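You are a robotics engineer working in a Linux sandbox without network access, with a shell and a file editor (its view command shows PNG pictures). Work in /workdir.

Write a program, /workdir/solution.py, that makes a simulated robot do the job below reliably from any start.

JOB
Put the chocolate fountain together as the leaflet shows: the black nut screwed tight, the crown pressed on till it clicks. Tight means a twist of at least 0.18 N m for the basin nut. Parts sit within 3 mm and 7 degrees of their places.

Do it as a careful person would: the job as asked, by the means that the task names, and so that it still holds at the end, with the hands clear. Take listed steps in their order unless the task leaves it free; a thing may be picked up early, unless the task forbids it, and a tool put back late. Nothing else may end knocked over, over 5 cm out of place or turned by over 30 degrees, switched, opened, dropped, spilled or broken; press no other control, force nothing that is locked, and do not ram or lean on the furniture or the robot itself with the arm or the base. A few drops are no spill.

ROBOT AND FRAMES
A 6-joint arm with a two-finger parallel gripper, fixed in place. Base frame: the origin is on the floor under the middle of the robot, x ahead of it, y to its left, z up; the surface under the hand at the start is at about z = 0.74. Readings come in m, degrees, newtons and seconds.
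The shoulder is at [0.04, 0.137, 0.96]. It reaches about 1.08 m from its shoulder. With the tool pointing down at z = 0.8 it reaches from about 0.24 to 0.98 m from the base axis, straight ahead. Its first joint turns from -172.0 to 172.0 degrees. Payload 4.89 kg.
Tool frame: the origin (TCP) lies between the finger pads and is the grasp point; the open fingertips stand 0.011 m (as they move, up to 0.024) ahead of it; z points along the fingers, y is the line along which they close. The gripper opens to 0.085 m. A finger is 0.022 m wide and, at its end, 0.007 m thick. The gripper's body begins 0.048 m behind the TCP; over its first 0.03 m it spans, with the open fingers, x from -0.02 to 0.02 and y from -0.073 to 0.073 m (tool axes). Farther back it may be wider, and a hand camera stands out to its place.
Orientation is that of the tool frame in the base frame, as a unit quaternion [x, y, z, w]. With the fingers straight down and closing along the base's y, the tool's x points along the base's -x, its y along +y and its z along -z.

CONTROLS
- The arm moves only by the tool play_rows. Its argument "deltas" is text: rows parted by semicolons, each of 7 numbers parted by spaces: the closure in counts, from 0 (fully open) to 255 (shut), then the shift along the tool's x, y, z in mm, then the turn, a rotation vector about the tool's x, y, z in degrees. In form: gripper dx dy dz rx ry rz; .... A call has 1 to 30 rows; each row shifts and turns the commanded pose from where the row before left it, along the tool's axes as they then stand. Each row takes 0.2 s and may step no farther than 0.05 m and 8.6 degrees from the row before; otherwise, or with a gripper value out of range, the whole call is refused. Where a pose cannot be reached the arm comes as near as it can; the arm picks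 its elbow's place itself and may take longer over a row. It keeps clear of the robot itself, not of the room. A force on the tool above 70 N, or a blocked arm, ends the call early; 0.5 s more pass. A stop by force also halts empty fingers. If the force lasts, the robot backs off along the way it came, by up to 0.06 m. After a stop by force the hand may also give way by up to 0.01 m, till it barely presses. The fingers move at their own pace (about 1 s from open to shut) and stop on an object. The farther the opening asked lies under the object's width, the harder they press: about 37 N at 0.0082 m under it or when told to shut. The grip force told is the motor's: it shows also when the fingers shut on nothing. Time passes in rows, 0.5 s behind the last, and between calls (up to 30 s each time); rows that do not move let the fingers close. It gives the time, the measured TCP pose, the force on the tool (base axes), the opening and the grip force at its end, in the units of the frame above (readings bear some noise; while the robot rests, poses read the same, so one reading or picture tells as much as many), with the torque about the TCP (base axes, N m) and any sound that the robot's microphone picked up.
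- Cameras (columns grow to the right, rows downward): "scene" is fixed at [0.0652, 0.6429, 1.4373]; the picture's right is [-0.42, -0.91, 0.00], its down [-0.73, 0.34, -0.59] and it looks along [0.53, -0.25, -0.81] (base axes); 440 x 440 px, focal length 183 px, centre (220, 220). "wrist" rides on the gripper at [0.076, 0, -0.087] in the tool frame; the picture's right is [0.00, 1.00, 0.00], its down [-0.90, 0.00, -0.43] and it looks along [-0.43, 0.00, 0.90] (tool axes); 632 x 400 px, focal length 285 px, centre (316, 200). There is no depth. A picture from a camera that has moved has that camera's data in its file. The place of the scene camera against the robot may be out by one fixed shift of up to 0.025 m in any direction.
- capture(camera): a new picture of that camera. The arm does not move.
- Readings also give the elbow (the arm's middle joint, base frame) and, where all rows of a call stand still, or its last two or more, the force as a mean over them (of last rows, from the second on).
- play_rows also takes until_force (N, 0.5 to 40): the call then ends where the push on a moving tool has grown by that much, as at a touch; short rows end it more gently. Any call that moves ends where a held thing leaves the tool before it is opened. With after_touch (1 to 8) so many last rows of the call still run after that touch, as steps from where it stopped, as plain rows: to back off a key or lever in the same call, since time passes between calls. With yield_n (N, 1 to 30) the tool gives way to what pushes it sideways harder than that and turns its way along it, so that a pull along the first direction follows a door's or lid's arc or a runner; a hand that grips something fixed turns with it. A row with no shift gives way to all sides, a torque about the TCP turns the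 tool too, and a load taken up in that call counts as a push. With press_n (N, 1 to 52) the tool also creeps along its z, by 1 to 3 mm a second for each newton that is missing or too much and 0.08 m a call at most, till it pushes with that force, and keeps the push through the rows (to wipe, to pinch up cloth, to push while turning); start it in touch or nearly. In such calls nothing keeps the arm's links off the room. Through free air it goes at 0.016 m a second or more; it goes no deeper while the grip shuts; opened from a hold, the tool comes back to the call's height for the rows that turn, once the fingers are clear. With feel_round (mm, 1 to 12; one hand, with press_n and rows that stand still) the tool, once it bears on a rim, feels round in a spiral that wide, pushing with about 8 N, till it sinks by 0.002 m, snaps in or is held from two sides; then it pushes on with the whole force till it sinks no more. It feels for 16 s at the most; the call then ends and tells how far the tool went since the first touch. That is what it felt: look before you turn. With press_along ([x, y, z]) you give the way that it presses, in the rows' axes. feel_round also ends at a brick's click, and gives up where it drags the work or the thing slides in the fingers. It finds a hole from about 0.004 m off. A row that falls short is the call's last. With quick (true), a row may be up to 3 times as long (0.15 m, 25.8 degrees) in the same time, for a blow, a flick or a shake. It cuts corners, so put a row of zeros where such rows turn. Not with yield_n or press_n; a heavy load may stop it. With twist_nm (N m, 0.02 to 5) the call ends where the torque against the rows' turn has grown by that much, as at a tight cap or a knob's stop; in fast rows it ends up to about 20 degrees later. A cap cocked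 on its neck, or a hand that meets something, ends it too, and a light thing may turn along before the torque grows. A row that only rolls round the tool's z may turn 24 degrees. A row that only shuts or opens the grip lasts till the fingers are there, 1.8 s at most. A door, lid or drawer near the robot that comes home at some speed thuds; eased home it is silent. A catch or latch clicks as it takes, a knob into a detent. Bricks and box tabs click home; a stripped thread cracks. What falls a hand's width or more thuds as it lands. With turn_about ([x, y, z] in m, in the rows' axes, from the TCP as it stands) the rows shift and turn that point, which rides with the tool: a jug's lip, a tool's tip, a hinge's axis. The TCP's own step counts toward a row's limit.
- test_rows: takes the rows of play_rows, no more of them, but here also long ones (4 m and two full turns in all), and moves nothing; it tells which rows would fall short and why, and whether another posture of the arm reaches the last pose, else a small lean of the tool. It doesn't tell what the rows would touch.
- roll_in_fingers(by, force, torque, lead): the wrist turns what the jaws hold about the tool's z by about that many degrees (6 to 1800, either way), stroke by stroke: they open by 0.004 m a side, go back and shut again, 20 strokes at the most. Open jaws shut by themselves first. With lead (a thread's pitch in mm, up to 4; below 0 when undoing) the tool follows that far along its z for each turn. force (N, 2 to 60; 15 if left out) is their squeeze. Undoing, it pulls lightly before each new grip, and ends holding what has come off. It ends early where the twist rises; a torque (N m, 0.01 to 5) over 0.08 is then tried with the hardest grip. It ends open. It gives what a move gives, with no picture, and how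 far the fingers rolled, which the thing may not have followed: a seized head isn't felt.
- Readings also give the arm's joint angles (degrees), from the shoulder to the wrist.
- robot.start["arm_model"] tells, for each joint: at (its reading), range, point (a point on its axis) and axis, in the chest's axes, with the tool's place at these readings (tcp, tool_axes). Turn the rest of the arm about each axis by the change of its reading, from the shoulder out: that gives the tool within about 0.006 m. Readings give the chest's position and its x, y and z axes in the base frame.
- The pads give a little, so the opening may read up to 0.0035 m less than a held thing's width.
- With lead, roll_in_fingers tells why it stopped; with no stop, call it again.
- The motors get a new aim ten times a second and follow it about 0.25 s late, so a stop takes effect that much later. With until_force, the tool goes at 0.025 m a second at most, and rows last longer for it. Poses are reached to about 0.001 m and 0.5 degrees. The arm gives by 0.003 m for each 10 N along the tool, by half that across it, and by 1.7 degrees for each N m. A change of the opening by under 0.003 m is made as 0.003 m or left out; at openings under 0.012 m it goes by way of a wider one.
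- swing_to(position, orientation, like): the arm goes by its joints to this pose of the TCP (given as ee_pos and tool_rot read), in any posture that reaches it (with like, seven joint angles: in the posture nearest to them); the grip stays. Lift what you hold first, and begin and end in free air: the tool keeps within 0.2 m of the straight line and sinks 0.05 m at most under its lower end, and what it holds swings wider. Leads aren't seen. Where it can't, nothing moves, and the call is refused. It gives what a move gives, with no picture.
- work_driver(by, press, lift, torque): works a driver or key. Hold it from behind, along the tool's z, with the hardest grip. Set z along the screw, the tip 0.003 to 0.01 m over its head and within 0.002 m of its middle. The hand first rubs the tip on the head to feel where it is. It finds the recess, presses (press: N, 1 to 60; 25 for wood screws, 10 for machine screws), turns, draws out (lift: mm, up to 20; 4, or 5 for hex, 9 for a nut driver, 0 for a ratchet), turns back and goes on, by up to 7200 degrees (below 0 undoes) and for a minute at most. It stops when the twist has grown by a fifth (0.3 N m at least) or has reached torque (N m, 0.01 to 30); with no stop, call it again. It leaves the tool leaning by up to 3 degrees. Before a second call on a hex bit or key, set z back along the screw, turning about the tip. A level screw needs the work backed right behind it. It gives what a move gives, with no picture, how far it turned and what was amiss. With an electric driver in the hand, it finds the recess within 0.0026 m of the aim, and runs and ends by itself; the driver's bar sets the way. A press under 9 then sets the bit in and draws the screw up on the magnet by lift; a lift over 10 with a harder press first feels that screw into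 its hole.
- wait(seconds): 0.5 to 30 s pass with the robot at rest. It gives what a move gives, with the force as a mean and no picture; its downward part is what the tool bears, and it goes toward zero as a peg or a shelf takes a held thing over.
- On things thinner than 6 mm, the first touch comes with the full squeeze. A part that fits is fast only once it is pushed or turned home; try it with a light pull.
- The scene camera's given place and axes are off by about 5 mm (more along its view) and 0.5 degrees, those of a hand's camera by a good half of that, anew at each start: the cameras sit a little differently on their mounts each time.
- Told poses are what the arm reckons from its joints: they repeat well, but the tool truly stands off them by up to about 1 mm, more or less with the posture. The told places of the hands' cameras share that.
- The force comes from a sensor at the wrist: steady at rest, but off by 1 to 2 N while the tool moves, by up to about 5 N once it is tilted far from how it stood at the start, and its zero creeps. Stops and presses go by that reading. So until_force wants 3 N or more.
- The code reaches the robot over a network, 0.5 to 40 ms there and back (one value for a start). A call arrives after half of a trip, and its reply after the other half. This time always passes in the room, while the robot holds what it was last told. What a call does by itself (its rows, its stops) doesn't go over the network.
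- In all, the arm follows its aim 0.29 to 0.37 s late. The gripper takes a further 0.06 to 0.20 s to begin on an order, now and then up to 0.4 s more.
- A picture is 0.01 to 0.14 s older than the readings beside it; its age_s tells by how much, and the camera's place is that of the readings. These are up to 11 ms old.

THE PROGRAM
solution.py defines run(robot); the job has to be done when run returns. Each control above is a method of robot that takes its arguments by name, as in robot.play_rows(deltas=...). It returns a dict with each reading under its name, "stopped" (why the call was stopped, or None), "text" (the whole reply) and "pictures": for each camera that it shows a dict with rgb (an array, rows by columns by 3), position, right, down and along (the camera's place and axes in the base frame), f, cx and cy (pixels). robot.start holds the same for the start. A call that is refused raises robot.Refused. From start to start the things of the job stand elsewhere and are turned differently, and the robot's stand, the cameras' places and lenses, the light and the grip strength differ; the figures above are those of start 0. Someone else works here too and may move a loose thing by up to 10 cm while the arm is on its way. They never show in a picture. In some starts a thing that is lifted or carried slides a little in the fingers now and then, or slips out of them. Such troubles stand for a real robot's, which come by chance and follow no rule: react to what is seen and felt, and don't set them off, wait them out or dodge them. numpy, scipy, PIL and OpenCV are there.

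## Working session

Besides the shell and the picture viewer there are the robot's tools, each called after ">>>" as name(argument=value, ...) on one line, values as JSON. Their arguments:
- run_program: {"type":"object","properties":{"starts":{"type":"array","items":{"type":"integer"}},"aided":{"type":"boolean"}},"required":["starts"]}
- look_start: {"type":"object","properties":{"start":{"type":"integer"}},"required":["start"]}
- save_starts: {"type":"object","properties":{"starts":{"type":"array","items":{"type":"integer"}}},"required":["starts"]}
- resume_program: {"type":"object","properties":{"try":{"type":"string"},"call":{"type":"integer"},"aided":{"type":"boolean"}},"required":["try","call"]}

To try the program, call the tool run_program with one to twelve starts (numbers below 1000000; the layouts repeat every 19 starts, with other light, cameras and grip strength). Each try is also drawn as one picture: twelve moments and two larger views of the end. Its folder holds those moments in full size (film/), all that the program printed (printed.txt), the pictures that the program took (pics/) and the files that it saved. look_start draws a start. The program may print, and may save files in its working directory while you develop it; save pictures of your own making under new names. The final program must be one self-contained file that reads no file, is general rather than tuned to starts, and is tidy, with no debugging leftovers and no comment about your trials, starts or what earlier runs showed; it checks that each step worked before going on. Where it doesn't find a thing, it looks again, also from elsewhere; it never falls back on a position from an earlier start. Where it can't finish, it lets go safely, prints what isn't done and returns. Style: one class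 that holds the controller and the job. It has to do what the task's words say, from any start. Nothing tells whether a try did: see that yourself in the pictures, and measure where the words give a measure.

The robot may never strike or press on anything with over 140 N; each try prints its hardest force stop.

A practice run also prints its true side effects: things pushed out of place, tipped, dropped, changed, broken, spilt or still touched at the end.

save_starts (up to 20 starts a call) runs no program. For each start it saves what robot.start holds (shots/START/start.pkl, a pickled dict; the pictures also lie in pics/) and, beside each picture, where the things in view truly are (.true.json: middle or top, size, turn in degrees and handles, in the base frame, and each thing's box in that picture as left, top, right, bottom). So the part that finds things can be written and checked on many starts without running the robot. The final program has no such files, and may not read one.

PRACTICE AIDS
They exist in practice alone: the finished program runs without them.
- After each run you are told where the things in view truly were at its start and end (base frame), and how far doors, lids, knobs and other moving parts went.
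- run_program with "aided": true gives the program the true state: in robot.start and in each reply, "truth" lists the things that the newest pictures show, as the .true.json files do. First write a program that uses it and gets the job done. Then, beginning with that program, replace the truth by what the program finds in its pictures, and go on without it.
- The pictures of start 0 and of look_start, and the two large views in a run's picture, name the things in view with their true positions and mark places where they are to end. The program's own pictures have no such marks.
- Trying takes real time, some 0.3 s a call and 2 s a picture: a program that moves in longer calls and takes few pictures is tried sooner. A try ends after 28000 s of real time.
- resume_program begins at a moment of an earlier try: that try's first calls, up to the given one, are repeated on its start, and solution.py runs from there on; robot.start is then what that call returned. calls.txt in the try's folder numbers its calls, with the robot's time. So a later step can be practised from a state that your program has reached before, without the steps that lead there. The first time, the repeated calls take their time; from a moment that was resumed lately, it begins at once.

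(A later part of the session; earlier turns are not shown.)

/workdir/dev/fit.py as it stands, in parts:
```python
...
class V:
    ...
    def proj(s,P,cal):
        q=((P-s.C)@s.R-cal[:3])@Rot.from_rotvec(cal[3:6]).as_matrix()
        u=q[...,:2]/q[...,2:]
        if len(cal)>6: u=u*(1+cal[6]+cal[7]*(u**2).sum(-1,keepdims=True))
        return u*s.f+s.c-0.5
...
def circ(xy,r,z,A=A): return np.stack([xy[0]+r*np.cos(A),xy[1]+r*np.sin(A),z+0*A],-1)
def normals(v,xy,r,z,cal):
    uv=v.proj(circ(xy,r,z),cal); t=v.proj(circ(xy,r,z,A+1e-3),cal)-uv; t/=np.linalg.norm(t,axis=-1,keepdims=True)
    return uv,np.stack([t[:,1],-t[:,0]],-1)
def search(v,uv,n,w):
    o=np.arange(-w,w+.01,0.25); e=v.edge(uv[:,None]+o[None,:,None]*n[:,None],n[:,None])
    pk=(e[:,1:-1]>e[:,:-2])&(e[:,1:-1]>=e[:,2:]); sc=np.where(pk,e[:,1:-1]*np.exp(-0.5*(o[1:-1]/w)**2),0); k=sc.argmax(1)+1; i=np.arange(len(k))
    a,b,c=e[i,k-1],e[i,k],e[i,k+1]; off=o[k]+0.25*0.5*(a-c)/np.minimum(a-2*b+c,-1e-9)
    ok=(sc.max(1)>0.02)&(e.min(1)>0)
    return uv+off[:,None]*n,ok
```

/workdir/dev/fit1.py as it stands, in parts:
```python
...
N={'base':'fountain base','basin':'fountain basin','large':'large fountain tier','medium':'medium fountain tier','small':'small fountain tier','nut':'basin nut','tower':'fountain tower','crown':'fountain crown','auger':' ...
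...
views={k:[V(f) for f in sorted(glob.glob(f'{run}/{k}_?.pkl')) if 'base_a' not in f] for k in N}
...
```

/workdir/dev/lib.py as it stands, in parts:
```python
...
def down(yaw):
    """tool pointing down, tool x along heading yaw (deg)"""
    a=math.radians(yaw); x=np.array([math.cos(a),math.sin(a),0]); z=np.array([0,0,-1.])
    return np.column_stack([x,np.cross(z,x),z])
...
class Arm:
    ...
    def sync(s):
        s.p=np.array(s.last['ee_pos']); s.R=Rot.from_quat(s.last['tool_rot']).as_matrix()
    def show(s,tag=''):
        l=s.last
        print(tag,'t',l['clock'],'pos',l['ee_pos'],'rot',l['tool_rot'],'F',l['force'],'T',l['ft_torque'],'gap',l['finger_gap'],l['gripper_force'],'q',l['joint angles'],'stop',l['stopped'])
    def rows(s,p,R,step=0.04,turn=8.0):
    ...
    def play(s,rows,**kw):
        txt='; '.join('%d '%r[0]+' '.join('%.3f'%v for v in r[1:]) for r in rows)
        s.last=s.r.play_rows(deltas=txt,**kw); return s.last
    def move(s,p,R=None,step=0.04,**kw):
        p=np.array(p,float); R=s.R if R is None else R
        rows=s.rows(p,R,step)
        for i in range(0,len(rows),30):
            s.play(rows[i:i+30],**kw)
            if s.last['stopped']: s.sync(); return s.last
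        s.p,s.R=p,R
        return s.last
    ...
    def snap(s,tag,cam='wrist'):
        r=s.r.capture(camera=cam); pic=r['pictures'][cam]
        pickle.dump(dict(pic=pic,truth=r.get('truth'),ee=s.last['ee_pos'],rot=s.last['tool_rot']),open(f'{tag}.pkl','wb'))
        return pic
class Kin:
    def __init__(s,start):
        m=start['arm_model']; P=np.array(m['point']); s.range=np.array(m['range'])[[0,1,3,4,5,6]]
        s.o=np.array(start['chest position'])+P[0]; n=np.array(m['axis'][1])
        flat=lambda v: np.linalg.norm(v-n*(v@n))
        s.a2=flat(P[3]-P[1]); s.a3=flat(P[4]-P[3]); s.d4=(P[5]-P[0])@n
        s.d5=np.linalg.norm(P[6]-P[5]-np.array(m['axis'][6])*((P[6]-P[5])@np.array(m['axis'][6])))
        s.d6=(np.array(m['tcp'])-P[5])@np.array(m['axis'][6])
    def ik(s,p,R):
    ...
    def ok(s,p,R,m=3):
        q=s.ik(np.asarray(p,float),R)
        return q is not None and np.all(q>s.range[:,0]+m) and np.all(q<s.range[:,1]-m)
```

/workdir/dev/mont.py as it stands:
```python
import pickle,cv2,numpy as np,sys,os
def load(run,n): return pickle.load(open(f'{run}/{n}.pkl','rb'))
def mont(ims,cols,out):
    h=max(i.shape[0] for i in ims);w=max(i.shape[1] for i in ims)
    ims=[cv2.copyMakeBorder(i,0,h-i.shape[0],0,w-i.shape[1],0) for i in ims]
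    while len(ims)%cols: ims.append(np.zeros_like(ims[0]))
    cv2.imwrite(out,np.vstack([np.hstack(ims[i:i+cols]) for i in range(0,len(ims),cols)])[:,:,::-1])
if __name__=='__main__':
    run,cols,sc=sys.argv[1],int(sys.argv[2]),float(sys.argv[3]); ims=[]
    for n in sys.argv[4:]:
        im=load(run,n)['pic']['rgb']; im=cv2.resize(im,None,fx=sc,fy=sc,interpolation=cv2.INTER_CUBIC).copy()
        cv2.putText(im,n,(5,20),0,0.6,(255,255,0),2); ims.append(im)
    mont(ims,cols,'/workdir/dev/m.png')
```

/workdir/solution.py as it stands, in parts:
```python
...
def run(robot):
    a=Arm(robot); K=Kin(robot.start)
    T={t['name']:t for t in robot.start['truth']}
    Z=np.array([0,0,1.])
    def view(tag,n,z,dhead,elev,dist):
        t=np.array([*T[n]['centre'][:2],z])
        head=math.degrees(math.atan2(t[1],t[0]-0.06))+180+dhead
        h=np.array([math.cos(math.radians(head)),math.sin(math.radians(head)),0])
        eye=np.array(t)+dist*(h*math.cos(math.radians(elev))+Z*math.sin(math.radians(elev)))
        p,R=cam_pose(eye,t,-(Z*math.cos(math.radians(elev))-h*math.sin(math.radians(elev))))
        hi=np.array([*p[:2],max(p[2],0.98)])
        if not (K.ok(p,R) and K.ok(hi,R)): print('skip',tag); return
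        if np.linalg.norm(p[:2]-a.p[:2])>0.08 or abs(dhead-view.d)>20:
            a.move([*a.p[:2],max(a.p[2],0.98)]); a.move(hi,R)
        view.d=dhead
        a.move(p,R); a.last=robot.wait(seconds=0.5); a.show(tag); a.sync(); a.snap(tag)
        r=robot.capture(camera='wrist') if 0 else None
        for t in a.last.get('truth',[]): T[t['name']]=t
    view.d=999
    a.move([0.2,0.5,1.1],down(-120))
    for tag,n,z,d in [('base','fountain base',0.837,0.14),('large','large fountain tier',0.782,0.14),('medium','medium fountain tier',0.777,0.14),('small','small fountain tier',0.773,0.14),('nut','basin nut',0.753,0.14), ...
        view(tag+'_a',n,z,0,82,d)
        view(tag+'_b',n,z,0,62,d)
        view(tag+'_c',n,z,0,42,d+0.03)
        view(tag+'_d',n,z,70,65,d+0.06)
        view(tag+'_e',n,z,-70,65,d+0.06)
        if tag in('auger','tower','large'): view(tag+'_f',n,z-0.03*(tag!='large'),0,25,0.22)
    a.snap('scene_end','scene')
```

View /workdir/dev/m.png

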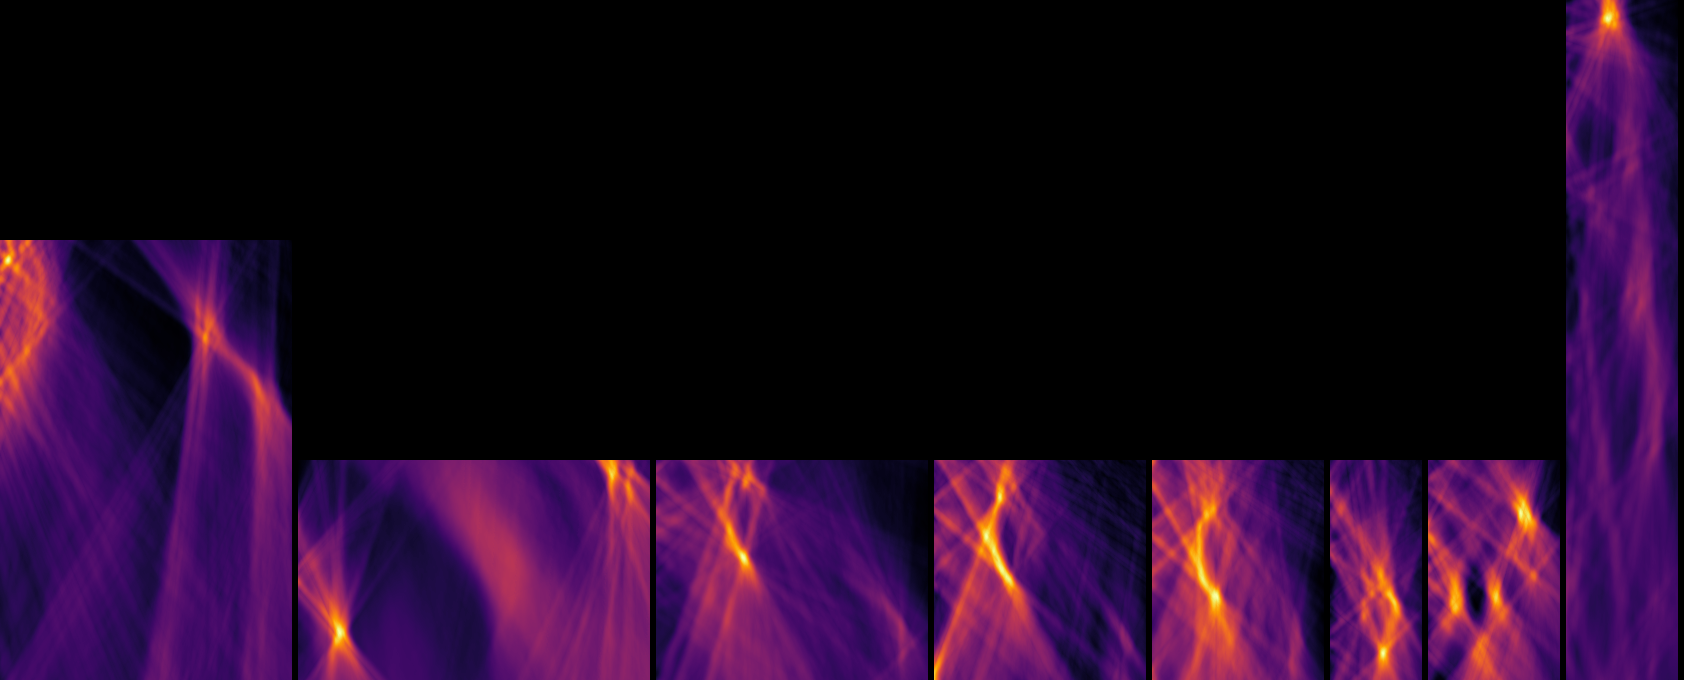

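```bash
cd /workdir/dev; cat > fit2.py <<'E'
from fit1 import *
import sys
C={'base':[(53,77)],'basin':[(80.3,43),(84.5,43),(12.5,3)],'large':[(21.5,42),(25.3,42)],'medium':[(18,37),(21.8,37)],'small':[(15.5,33),(18.5,33)],'tower':[(12.3,158),(14.3,158)],'crown':[(25.5,32),(27.5,32)]}
keys=list(C)
xy0={k:np.array(views[k][0].T[N[k]]['centre'][:2]) for k in keys}
nc=8
def unpack(x):
    cal=x[:nc]*np.array([1e-3]*3+[np.pi/180]*3+[1e-2]*2); i=nc; xy={};cc={}
    for k in keys:
        xy[k]=xy0[k]+x[i:i+2]*1e-3; i+=2; cc[k]=[]
        for c in C[k]: cc[k].append(((c[0]+x[i])*1e-3,0.74+(c[1]+x[i+1])*1e-3)); i+=2
    return cal,xy,cc
n=nc+sum(2+2*len(C[k]) for k in keys); x=np.zeros(n); x[2]=3
for it,w in enumerate([4,4,3,3,2,2,1.5,1.5,1.5,1.5]):
    cal,xy,cc=unpack(x); obs=[]
    for k in keys:
        for v in views[k]:
            if v.name in('basin_d','basin_e'): continue
            for j,(r,z) in enumerate(cc[k]):
                uv,nn=normals(v,xy[k],r,z,cal); t,ok=search(v,uv,nn,w); obs.append((k,v,j,t[ok],nn[ok],ok))
    def res(x,split=False):
        cal,xy,cc=unpack(x)
        r=[((v.proj(circ(xy[k],*cc[k][j])[ok],cal)-t)*nn).sum(1) for k,v,j,t,nn,ok in obs]
        if split: return r
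        return np.concatenate(r+[x[:6]*[.1,.1,.1,1,1,1],x[6:8]*(30 if it<6 or len(sys.argv)>1 else 0.1),x[nc:]*(0.3 if it>3 else 3)])
    x=least_squares(res,x,loss='cauchy',f_scale=w/4,max_nfev=8).x
    print(it,x[:nc].round(2),np.median(np.abs(res(x))).round(3))
cal,xy,cc=unpack(x)
for k in keys: print(k,((xy[k]-xy0[k])*1e3).round(2),[(round(r*1e3,2),round((z-.74)*1e3,2)) for r,z in cc[k]])
pickle.dump(dict(cal=cal,xy=xy),open('cal13.pkl','wb'))
ims=[]
for k in keys:
    for v in views[k][:3]:
        c=v.proj(np.array([*xy[k],cc[k][0][1]]),cal); im=cv2.resize(v.rgb,None,fx=3,fy=3,interpolation=cv2.INTER_CUBIC).copy()
        for r,z in cc[k]:
            for p in v.proj(circ(xy[k],r,z),cal): cv2.circle(im,tuple(((p+.5)*3).astype(int)),1,(0,255,0),-1)
        cv2.imwrite(f'o_{v.name}.png',im[:,:,::-1])
E
time python3 fit2.py; python3 fit2.py nolens
```

```text
0 [-1.33  0.62  3.19  0.56  0.38 -0.27  0.06  0.  ] 0.834
1 [-0.   -1.75  4.08  0.07  0.04 -0.13 -0.37 -0.  ] 0.355
2 [ 0.25 -2.12  5.22 -0.02 -0.02 -0.14 -1.16 -0.  ] 0.275
3 [ 0.26 -2.16  5.27 -0.03 -0.02 -0.13 -1.13 -0.  ] 0.261
4 [ 0.29 -2.18  5.17 -0.04 -0.03 -0.12 -1.37 -0.  ] 0.228
5 [ 0.3  -2.19  5.15 -0.04 -0.03 -0.12 -1.34 -0.  ] 0.222
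6 [ 0.28 -2.26  5.49 -0.06 -0.02 -0.11 -1.31 -1.19] 0.216
7 [ 0.29 -2.3   5.57 -0.07 -0.03 -0.1  -1.41 -1.25] 0.214
8 [ 0.3  -2.32  5.59 -0.07 -0.03 -0.1  -1.46 -1.33] 0.214
9 [ 0.3  -2.31  5.61 -0.07 -0.03 -0.09 -1.51 -1.35] 0.213
base [0.87 3.15] [(np.float64(54.26), np.float64(74.72))]
basin [0.93 0.05] [(np.float64(80.61), np.float64(43.52)), (np.float64(84.89), np.float64(43.55)), (np.float64(12.76), np.float64(2.99))]
large [0.78 0.24] [(np.float64(22.15), np.float64(42.15)), (np.float64(25.3), np.float64(41.99))]
medium [ 0.88 -0.32] [(np.float64(19.05), np.float64(37.3)), (np.float64(22.23), np.float64(37.17))]
small [ 1.08 -0.17] [(np.float64(16.03), np.float64(33.3)), (np.float64(18.1), np.float64(29.61))]
tower [ 1.03 -0.11] [(np.float64(12.58), np.float64(157.87)), (np.float64(12.58), np.float64(157.87))]
crown [1.22 0.09] [(np.float64(26.12), np.float64(31.84)), (np.float64(26.12), np.float64(31.84))]
0 [-1.33  0.62  3.19  0.56  0.38 -0.27  0.06  0.  ] 0.834
1 [-0.   -1.75  4.08  0.07  0.04 -0.13 -0.37 -0.  ] 0.355
2 [ 0.25 -2.12  5.22 -0.02 -0.02 -0.14 -1.16 -0.  ] 0.275
3 [ 0.26 -2.16  5.27 -0.03 -0.02 -0.13 -1.13 -0.  ] 0.261
4 [ 0.29 -2.18  5.17 -0.04 -0.03 -0.12 -1.37 -0.  ] 0.228
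5 [ 0.3  -2.19  5.15 -0.04 -0.03 -0.12 -1.34 -0.  ] 0.222
6 [ 0.27 -2.23  5.13 -0.05 -0.02 -0.12 -1.02 -0.  ] 0.215
7 [ 0.28 -2.25  5.15 -0.05 -0.03 -0.11 -1.03 -0.  ] 0.215
8 [ 0.29 -2.27  5.17 -0.06 -0.03 -0.11 -1.09 -0.  ] 0.214
9 [ 0.29 -2.27  5.16 -0.06 -0.03 -0.11 -1.11 -0.  ] 0.214
base [0.87 3.14] [(np.float64(54.11), np.float64(74.74))]
basin [0.93 0.05] [(np.float64(80.35), np.float64(43.34)), (np.float64(84.6), np.float64(43.36)), (np.float64(12.74), np.float64(3.04))]
large [0.79 0.23] [(np.float64(22.12), np.float64(42.13)), (np.float64(25.26), np.float64(41.97))]
medium [ 0.88 -0.32] [(np.float64(19.02), np.float64(37.29)), (np.float64(22.2), np.float64(37.16))]
small [ 1.08 -0.16] [(np.float64(16.01), np.float64(33.29)), (np.float64(18.07), np.float64(29.58))]
tower [ 1.02 -0.12] [(np.float64(12.55), np.float64(157.82)), (np.float64(12.55), np.float64(157.82))]
crown [1.22 0.09] [(np.float64(26.09), np.float64(31.82)), (np.float64(26.09), np.float64(31.82))]
real	0m15.222s
user	0m21.389s
sys	0m0.677s
```

```bash
cd /workdir/dev; python3 fit2.py >/dev/null; python3 fit1.py; python3 - <<'E'
import cv2
im=cv2.imread('/workdir/dev/m.png'); cv2.imwrite('/workdir/dev/m.png',im)
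E
```

```text
base [(54.3, 74.8, 0.74), (4.3, 94.0, 0.63), (7.3, 97.3, 0.62), (70.0, 57.0, 0.6), (56.5, 71.8, 0.34), (12.5, 76.0, 0.33), (10.3, 96.8, 0.31), (12.3, 95.3, 0.27), (12.5, 79.0, 0.26)]
basin [(80.5, 43.5, 1.19), (12.8, 3.2, 0.9), (85.0, 43.8, 0.77), (2.0, 16.2, 0.21), (85.8, 29.8, 0.14), (83.8, 35.5, 0.13), (8.5, 8.5, 0.13), (85.5, 36.0, 0.12), (81.0, 33.5, 0.11)]
large [(25.3, 42.0, 1.09), (22.3, 23.2, 1.0), (22.0, 42.0, 0.92), (64.5, 0.2, 0.44), (26.5, 26.5, 0.44), (24.3, 19.0, 0.41), (18.5, 31.0, 0.28), (27.8, 33.2, 0.27), (61.0, 7.5, 0.2)]
medium [(19.0, 37.3, 0.84), (18.8, 19.2, 0.62), (22.3, 37.3, 0.36), (15.3, 26.5, 0.34), (20.3, 41.5, 0.32), (50.3, 0.2, 0.3), (17.5, 32.0, 0.28), (3.3, -4.8, 0.23), (4.8, -1.8, 0.2)]
small [(16.0, 33.2, 1.05), (15.8, 15.5, 0.83), (19.3, 33.2, 0.56), (38.3, 0.2, 0.51), (20.3, 17.5, 0.41), (12.3, 22.8, 0.29), (17.8, 10.2, 0.28), (2.0, 44.3, 0.26), (21.8, 22.8, 0.23)]
nut [(16.5, 12.8, 0.62), (12.3, 13.0, 0.33), (17.0, 1.2, 0.3), (12.3, 2.2, 0.27), (16.0, -0.8, 0.26), (17.3, 4.5, 0.26), (4.5, 33.5, 0.24), (15.8, -4.2, 0.24), (2.0, 38.0, 0.23)]
crown [(18.8, 13.0, 0.76), (9.0, 10.5, 0.73), (26.3, 31.8, 0.73), (28.3, 31.8, 0.35), (25.3, 20.8, 0.33), (27.5, 17.5, 0.31), (23.8, 23.0, 0.22), (7.3, 35.5, 0.2), (2.3, 27.8, 0.2)]
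tower [(12.5, 157.8, 1.64), (18.5, 121.3, 0.55), (24.8, 51.5, 0.46), (21.8, 88.0, 0.46), (15.8, 124.5, 0.39), (15.8, 156.8, 0.38), (2.0, 125.3, 0.32), (18.5, 90.3, 0.3), (14.5, 158.5, 0.27)]
```

View /workdir/dev/m.png

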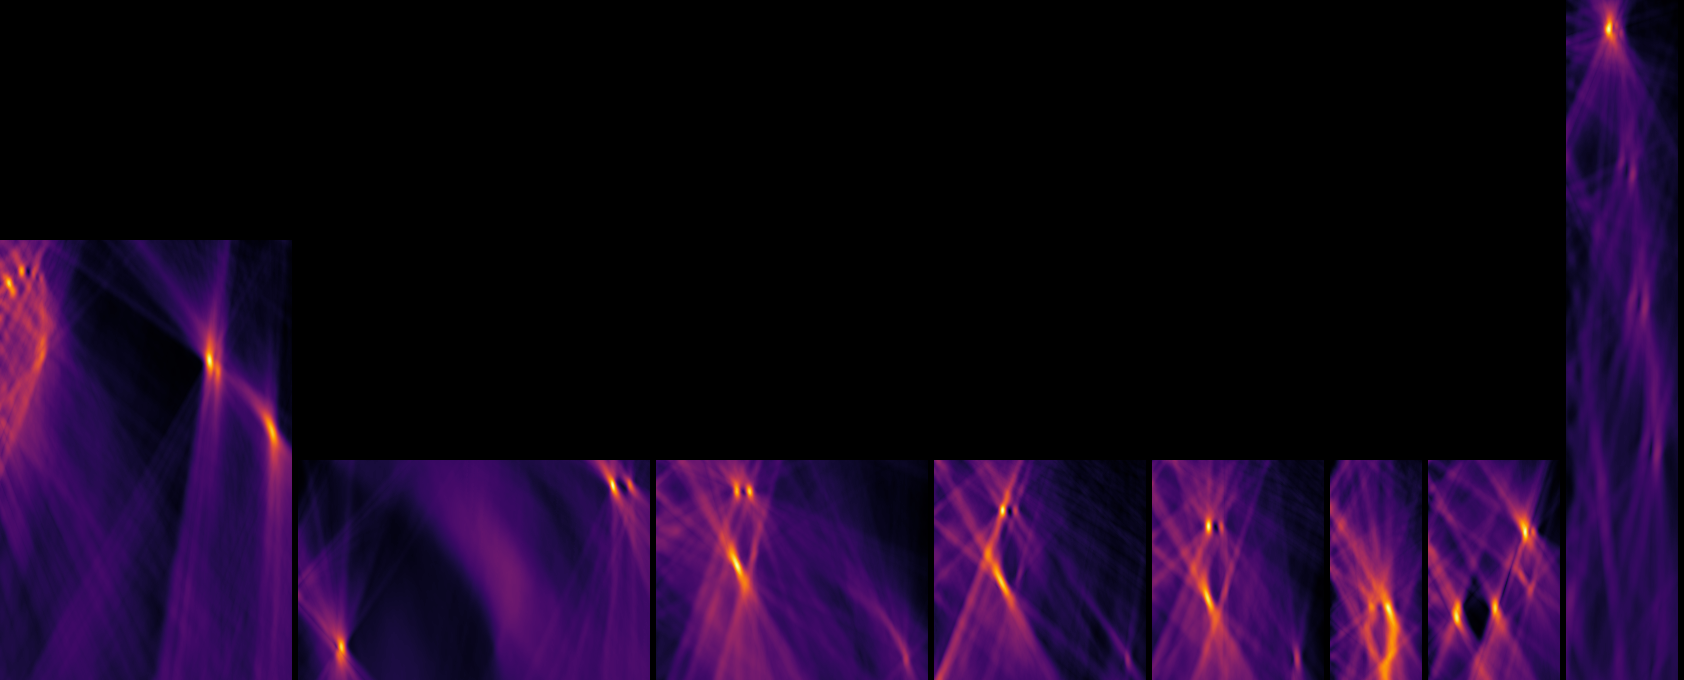

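```bash
cd /workdir/dev; cat > fit3.py <<'E'
from fit import *
run='/workdir/runs/003_start0'
C={'base':[(54,75)],'basin':[(80,43.2),(84.3,43.2),(12.7,3)],'crown':[(26,32),(18.7,13),(9,11)],'tower':[(12.5,158)]}
N={'base':'fountain base','basin':'fountain basin','tower':'fountain tower','crown':'fountain crown'}
views={'base':['base_top','base_obl','base_side'],'basin':['basin_top','basin_obl','basin_side'],'crown':['crown_top'],'tower':['tower_top']}
views={k:[V(f'{run}/{n}.pkl') for n in v] for k,v in views.items()}
keys=list(C); xy0={k:np.array(views[k][0].T[N[k]]['centre'][:2]) for k in keys}; xy0['base']+=[0.0006,0.003]
def unpack(x): return x[:8]*np.array([1e-3]*3+[np.pi/180]*3+[1e-2]*2),{k:xy0[k]+x[8+2*i:10+2*i]*1e-3 for i,k in enumerate(keys)}
x=np.zeros(16)
for it,w in enumerate([8,6,4,4,3,3,2,2,1.5,1.5]):
    cal,xy=unpack(x); obs=[]
    for k in keys:
        for v in views[k]:
            for r,z in C[k]:
                uv,nn=normals(v,xy[k],r/1e3,.74+z/1e3,cal); t,ok=search(v,uv,nn,w); obs.append((k,v,r/1e3,.74+z/1e3,t[ok],nn[ok],ok))
    def res(x):
        cal,xy=unpack(x)
        return np.concatenate([((v.proj(circ(xy[k],r,z)[ok],cal)-t)*nn).sum(1) for k,v,r,z,t,nn,ok in obs]+[x[:6]*[.1,.1,.1,1,1,1],x[6:8]*(30 if it<6 else 0.3),x[8:]*(1 if it>3 else 10)])
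    x=least_squares(res,x,loss='cauchy',f_scale=w/4,max_nfev=8).x
    print(x.round(2),np.median(abs(res(x))).round(3))
cal,xy=unpack(x)
def ortho(v,xy,cal,R,H,z0=0.74,sc=6):
    d=v.C[:2]-xy; d/=np.linalg.norm(d); t=np.array([-d[1],d[0]])
    r,z=np.meshgrid(np.arange(-R,R,1/sc),np.arange(H,-8,-1/sc))
    P=np.stack([xy[0]+t[0]*r/1e3,xy[1]+t[1]*r/1e3,z0+z/1e3],-1); uv=v.proj(P,cal).astype(np.float32)
    im=cv2.remap(v.rgb,uv[...,0],uv[...,1],cv2.INTER_CUBIC)
    for a in range(-R//10*10,R,10): im[::4,int((a+R)*sc)%im.shape[1]]=(0,255,0) if a else (255,0,0)
    for a in range(0,H,10): im[int((H-a)*sc),::4]=(0,255,0) if a else (255,0,0)
    return im
from mont import mont
v=views['basin'][2]; im=cv2.resize(v.rgb,None,fx=6,fy=6,interpolation=cv2.INTER_CUBIC).copy()
for r,z,c in [(84.3,43.2,(0,255,0)),(80,30,(255,255,0)),(55,0,(255,0,0))]:
    for p in v.proj(circ(xy['basin'],r/1e3,.74+z/1e3),cal): cv2.circle(im,tuple(((p+.5)*6).astype(int)),2,c,-1)
a=im[900:1750,1400:2900]
S=pickle.load(open('cal13.pkl','rb')); va=V('/workdir/runs/004_start13/auger_f.pkl')
b=ortho(va,np.array([.571,.674]),S['cal'],40,195,sc=4.2)
mont([np.hstack([a,b[:850]])],1,'m.png')
E
python3 fit3.py
```

```text
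[ 0.49 -1.33  1.73 -0.11  0.24  0.23  0.66  0.24  0.01  0.1   0.43  0.8
 -0.02  1.03 -0.    0.83] 0.528
[ 1.24 -0.97  3.02 -0.05  0.05  0.32  0.07 -0.05 -0.05  0.43  0.63  1.13
 -0.04  1.47  0.12  1.53] 0.444
[ 1.17 -0.88  3.07 -0.03  0.08  0.24  0.    0.02 -0.03  0.48  0.6   1.16
 -0.04  1.43  0.09  1.46] 0.38
[ 0.95 -0.77  3.12 -0.02  0.17  0.15  0.    0.   -0.05  0.58  0.44  1.19
 -0.01  1.41  0.14  1.49] 0.372
[ 0.84 -0.71  3.09 -0.01  0.16  0.13  0.    0.    0.08  0.64  0.56  1.24
  0.1   1.41  0.18  1.36] 0.354
[ 0.85 -0.7   3.07 -0.01  0.15  0.13  0.    0.    0.1   0.64  0.57  1.24
  0.1   1.41  0.14  1.33] 0.35
[ 0.95 -0.77  2.43 -0.03  0.14  0.13  0.33  0.27  0.05  0.63  0.54  1.28
  0.    1.41  0.11  1.37] 0.326
[ 0.99 -0.73  2.17 -0.02  0.13  0.12  0.49  0.31  0.05  0.65  0.54  1.3
 -0.01  1.42  0.11  1.41] 0.327
[ 1.06 -0.63  2.16  0.01  0.12  0.14  0.47  0.32  0.04  0.7   0.54  1.36
 -0.05  1.5   0.13  1.5 ] 0.307
[ 1.07 -0.64  2.21  0.    0.11  0.12  0.43  0.31  0.04  0.7   0.54  1.36
 -0.05  1.49  0.13  1.5 ] 0.307
```

View /workdir/dev/m.png

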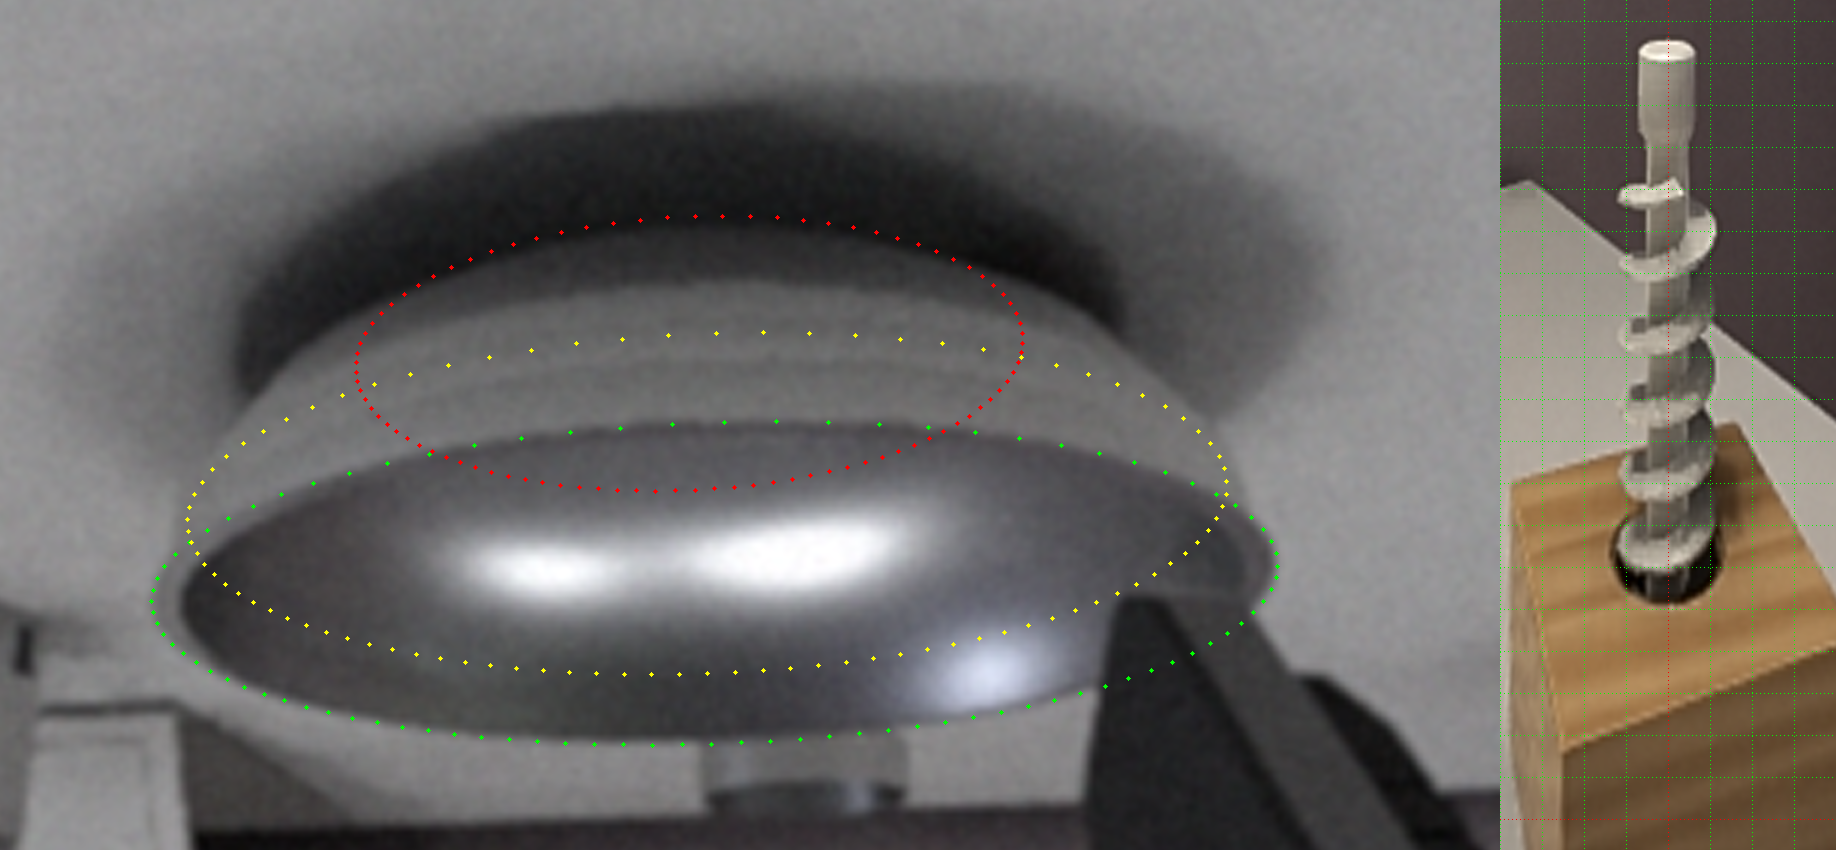

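```bash
cd /workdir; cat >> dev/lib.py <<'E'
Z=np.array([0,0,1.])
def hd(a): return np.array([math.cos(math.radians(a)),math.sin(math.radians(a)),0])
def tilted(head,tilt):
    """fingers lean toward heading `head` by tilt; camera on the low side"""
    h=hd(head); t=math.radians(tilt); z=h*math.sin(t)-Z*math.cos(t); x=-h*math.cos(t)-Z*math.sin(t)
    return np.column_stack([x,np.cross(z,x),z])
def bearing(p): return math.degrees(math.atan2(p[1],p[0]-0.06))
class Ex(Arm):
    def __init__(s,robot):
        super().__init__(robot); s.K=Kin(robot.start); s.T={}; s.upd(robot.start)
    def upd(s,r):
        for t in r.get('truth') or []: s.T[t['name'].replace('fountain','').replace('white','').replace('tier','').replace('basin nut','nut').strip()]=t
    def look(s,tag,*names,wrist=True):
        if wrist: s.snap(tag)
        r=s.r.capture(camera='scene'); s.upd(r)
        for n in names: print('   TRUE',tag,n,s.T[n]['centre'],'yaw',s.T[n]['yaw'],'tilt',s.T[n]['tilt'],s.T[n]['foot_top_z'])
    def xy(s,n): return np.array([*s.T[n]['centre'][:2],0])
    def go(s,p,R=None,step=0.04,**kw):
        R=s.R if R is None else R
        if not s.K.ok(p,R,1): raise RuntimeError(f'unreachable {p} {s.K.ik(np.array(p),R)}')
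        s.move(p,R,step,**kw)
        if s.last['stopped']: s.show('STOP')
    def fingers(s,c,n=1):
        s.grip=c; s.play([[c,0,0,0,0,0,0]]*n); s.say('fingers %d'%c)
    def opening(s,w): s.fingers(int(round(255*(1-w/0.085))))
    def say(s,tag):
        l=s.last
        print(tag,'t',l['clock'],'pos',l['ee_pos'],'F',l['force'],'T',l['ft_torque'],'gap',l['finger_gap'],l['gripper_force'],'stop',l['stopped'],{k:v for k,v in l.items() if k not in ('stopped','text','clock','ee_pos','tool_rot','force','ft_torque','finger_gap','gripper_force','joint angles','elbow',"joints allow a turn about the tool's z of",'chest position','chest axes','truth','pictures')})
    def rest(s,tag='rest'): s.last=s.r.wait(seconds=0.5); s.say(tag)
E
cat > dev/ex4.py <<'E'
def run(robot):
    a=Ex(robot)
    a.go([0.15,0.5,1.0],down(-100))
    for c in (60,120,180,255,200,0): a.fingers(c); a.rest()
    a.look('s0','basin','base',wrist=False)
    b=a.xy('basin'); ang=bearing(b)-90   # grasp on the right-hand side
    out=hd(ang); t=math.radians(15)
    z=-out*math.sin(t)-Z*math.cos(t); x=-hd(bearing(b)); R=np.column_stack([x,np.cross(z,x),z])
    tip=b+out*0.0785+Z*(0.783-0.016); p=tip-z*0.023
    a.opening(0.03); a.go(p-z*0.06,R); a.look('s1','basin')
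    a.go(p,R,step=0.01,until_force=6); a.rest('at basin')
    a.fingers(255,2); a.rest('shut'); a.look('s2','basin')
    a.go(a.p+Z*0.13,step=0.02); a.rest('lifted'); a.look('s3','basin','base')
    yaw=math.radians(a.T['base']['yaw']); st=a.xy('base')+0.003*np.array([-math.sin(yaw),math.cos(yaw),0])
    d=st-a.xy('basin'); a.go(a.p+d,step=0.03); a.rest('over'); a.look('s4','basin','base')
    d=st-a.xy('basin'); a.go(a.p+d-Z*0.025); a.look('s5','basin','base')
    a.go(a.p-Z*0.04,step=0.005,until_force=5); a.sync(); a.say('touch'); print(a.last['text']); a.rest(); a.look('s6','basin','base')
    a.play([[255,0,0,0,0,0,0]]*3); a.say('still')
    a.play([[255,0,0,0,0,0,0]]*3); a.say('still')
    a.opening(0.03); a.sync(); a.go(a.p-z*0.08); a.look('s7','basin','base')
    a.go([*a.p[:2],0.95]); n=a.xy('nut'); R=down(bearing(n)+180)
    a.opening(0.055); a.go(n+Z*0.95,R); a.look('s8','nut','base'); n=a.xy('nut'); a.go(n+Z*0.80); a.look('s9','nut')
    a.go(n+Z*0.75,step=0.005,until_force=5); a.sync(); a.say('table'); a.rest(); a.sync()
    a.go(a.p+Z*0.005); a.rest(); a.fingers(255,2); a.rest('shut')
    a.go(a.p+Z*0.15,step=0.02); a.rest('lifted'); a.look('s10','nut','base')
    yaw=math.radians(a.T['base']['yaw']); st=a.xy('base')+0.003*np.array([-math.sin(yaw),math.cos(yaw),0])
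    a.go(a.p+st-a.xy('nut')); a.look('s11','nut','base'); a.go(a.p+st-a.xy('nut')-Z*0.04); a.look('s12','nut','base')
    a.go(a.p-Z*0.04,step=0.005,until_force=5); a.sync(); a.say('touch'); a.rest(); a.look('s13','nut','base')
    a.last=robot.roll_in_fingers(by=720,lead=3,torque=0.25); print(a.last['text']); a.look('s14','nut','base','basin')
    a.last=robot.roll_in_fingers(by=720,lead=3,torque=0.25); print(a.last['text']); a.look('s15','nut','base','basin')
E
cat dev/lib.py dev/ex4.py > solution.py
```

```text
(no output)
```

>>> run_program(starts=[18], aided=true)

```text
start 18: the program ran to its end; ended at 71 s after 79 calls; force stops 0; side effects: none; picture: runs/005_start18/film.png
truly, at the start (base frame, m): fountain base middle [0.307, 0.449, 0.788], turned 14.0 degrees; fountain basin middle [0.065, 0.559, 0.761], turned -101.0 degrees; fountain tower middle [0.041, 0.72, 0.819], turned 0.0 degrees; white auger middle [0.62, 0.673, 0.835], turned -118.0 degrees; large fountain tier middle [0.593, 0.451, 0.761], turned 119.0 degrees; medium fountain tier middle [0.488, 0.636, 0.758], turned -115.0 degrees; small fountain tier middle [0.266, 0.668, 0.756], turned -84.0 degrees; basin nut middle [0.442, 0.477, 0.746], turned -123.0 degrees; fountain crown middle [0.143, 0.731, 0.756], turned -96.0 degrees
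truly, at the end (base frame, m): fountain base middle [0.307, 0.449, 0.788], turned 14.0 degrees; fountain basin middle [0.306, 0.452, 0.836], turned -100.0 degrees; fountain tower middle [0.041, 0.72, 0.819], turned 0.0 degrees; white auger middle [0.62, 0.673, 0.835], turned -118.0 degrees; large fountain tier middle [0.593, 0.451, 0.761], turned 119.0 degrees; medium fountain tier middle [0.488, 0.636, 0.758], turned -115.0 degrees; small fountain tier middle [0.266, 0.668, 0.756], turned -84.0 degrees; fountain crown middle [0.143, 0.731, 0.756], turned -96.0 degrees; pink box lid flap middle [-0.14, 0.39, 0.741], turned to 0.0 degrees (shut 90.0, open 0.0); pink box left lid wing middle [-0.239, 0.487, 0.741], turned to 0.0 degrees (shut 90.0, open 0.0); pink box lid middle [-0.242, 0.39, 0.741], turned to 0.0 degrees (shut 90.0, open 0.0); pink box right lid wing middle [-0.239, 0.293, 0.741], turned to 0.0 degrees (shut 90.0, open 0.0)
truly, parts that move: pink box lid flap turns from 90 (shut) to 0 (open) degrees: 0 at the start, 0 to 0 on the way, 0 at the end; pink box left lid wing turns from 90 (shut) to 0 (open) degrees: 0 at the start, 0 to 0 on the way, 0 at the end; pink box lid turns from 90 (shut) to 0 (open) degrees: 0 at the start, 0 to 0 on the way, 0 at the end; pink box right lid wing turns from 90 (shut) to 0 (open) degrees: 0 at the start, 0 to 0 on the way, 0 at the end
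04, -0.01] gap 0.0 23.4 stop None {'mean force': [-0.19, 0.2, 0.47]}
shut t 56.6 pos [0.4419, 0.4775, 0.7792] F [-0.1, 0.3, 0.5] T [-0.05, -0.04, 0.0] gap 0.0 23.4 stop None {'mean force': [-0.16, 0.18, 0.47]}
lifted t 59.9 pos [0.4417, 0.4769, 0.9299] F [-0.1, 0.1, 0.2] T [-0.01, -0.02, -0.01] gap 0.0 23.4 stop None {'mean force': [0.1, 0.0, 0.37]}
   TRUE s10 nut [0.442, 0.477, 0.746] yaw -123.0 tilt 0 [0.74, 0.753]
   TRUE s10 base [0.307, 0.449, 0.788] yaw 14.0 tilt 0 [0.74, 0.837]
   TRUE s11 nut [0.442, 0.477, 0.746] yaw -123.0 tilt 0 [0.74, 0.753]
   TRUE s11 base [0.307, 0.449, 0.788] yaw 14.0 tilt 0 [0.74, 0.837]
   TRUE s12 nut [0.442, 0.477, 0.746] yaw -123.0 tilt 0 [0.74, 0.753]
   TRUE s12 base [0.307, 0.449, 0.788] yaw 14.0 tilt 0 [0.74, 0.837]
touch t 65.5 pos [0.1702, 0.4261, 0.85] F [0.2, 0.0, 1.1] T [0.0, 0.04, 0.01] gap 0.0 23.2 stop None {}
rest t 66.5 pos [0.1702, 0.4261, 0.8501] F [0.6, 0.1, 0.7] T [-0.03, 0.08, 0.02] gap 0.0 23.8 stop None {'mean force': [0.19, -0.05, 0.78]}
   TRUE s13 nut [0.442, 0.477, 0.746] yaw -123.0 tilt 0 [0.74, 0.753]
   TRUE s13 base [0.307, 0.449, 0.788] yaw 14.0 tilt 0 [0.74, 0.837]
clock: 68.8
ee_pos: [0.1701, 0.4261, 0.85]
tool_rot: [-0.433, 0.902, 0.001, 0.0]
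force: [0.3, 0.0, 0.8]
mean force: [0.2, -0.03, 0.77]
ft_torque: [0.0, 0.05, 0.02]
finger_gap: 0.0
gripper_force: 23.2
joint angles: [57.7, 7.3, 0.0, 130.2, 137.6, 89.9, 6.4]
elbow: [0.083, 0.05, 1.3819]
chest position: [0.0, -0.0, 0.9601]
chest axes: [[1.0, 0.0, 0.0], [0.0, 1.0, 0.0], [0.0, 0.0, 1.0]]
fingers rolled: 0.0
strokes: 0
stopped: the jaws are shut, and hold nothing
   TRUE s14 nut [0.442, 0.477, 0.746] yaw -123.0 tilt 0 [0.74, 0.753]
   TRUE s14 base [0.307, 0.449, 0.788] yaw 14.0 tilt 0 [0.74, 0.837]
   TRUE s14 basin [0.306, 0.452, 0.836] yaw -100.0 tilt 0 [0.815, 0.858]
clock: 71.0
ee_pos: [0.1701, 0.4261, 0.85]
tool_rot: [-0.433, 0.902, 0.001, 0.0]
force: [0.0, -0.2, 0.8]
mean force: [0.22, -0.04, 0.76]
ft_torque: [0.03, 0.0, 0.02]
finger_gap: 0.0
gripper_force: 23.4
joint angles: [57.7, 7.3, 0.0, 130.2, 137.6, 89.9, 6.4]
elbow: [0.083, 0.05, 1.3819]
chest position: [0.0, -0.0, 0.9601]
chest axes: [[1.0, 0.0, 0.0], [0.0, 1.0, 0.0], [0.0, 0.0, 1.0]]
fingers rolled: 0.0
strokes: 0
stopped: the jaws are shut, and hold nothing
   TRUE s15 nut [0.442, 0.477, 0.746] yaw -123.0 tilt 0 [0.74, 0.753]
   TRUE s15 base [0.307, 0.449, 0.788] yaw 14.0 tilt 0 [0.74, 0.837]
   TRUE s15 basin [0.306, 0.452, 0.836] yaw -100.0 tilt 0 [0.815, 0.858]
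```

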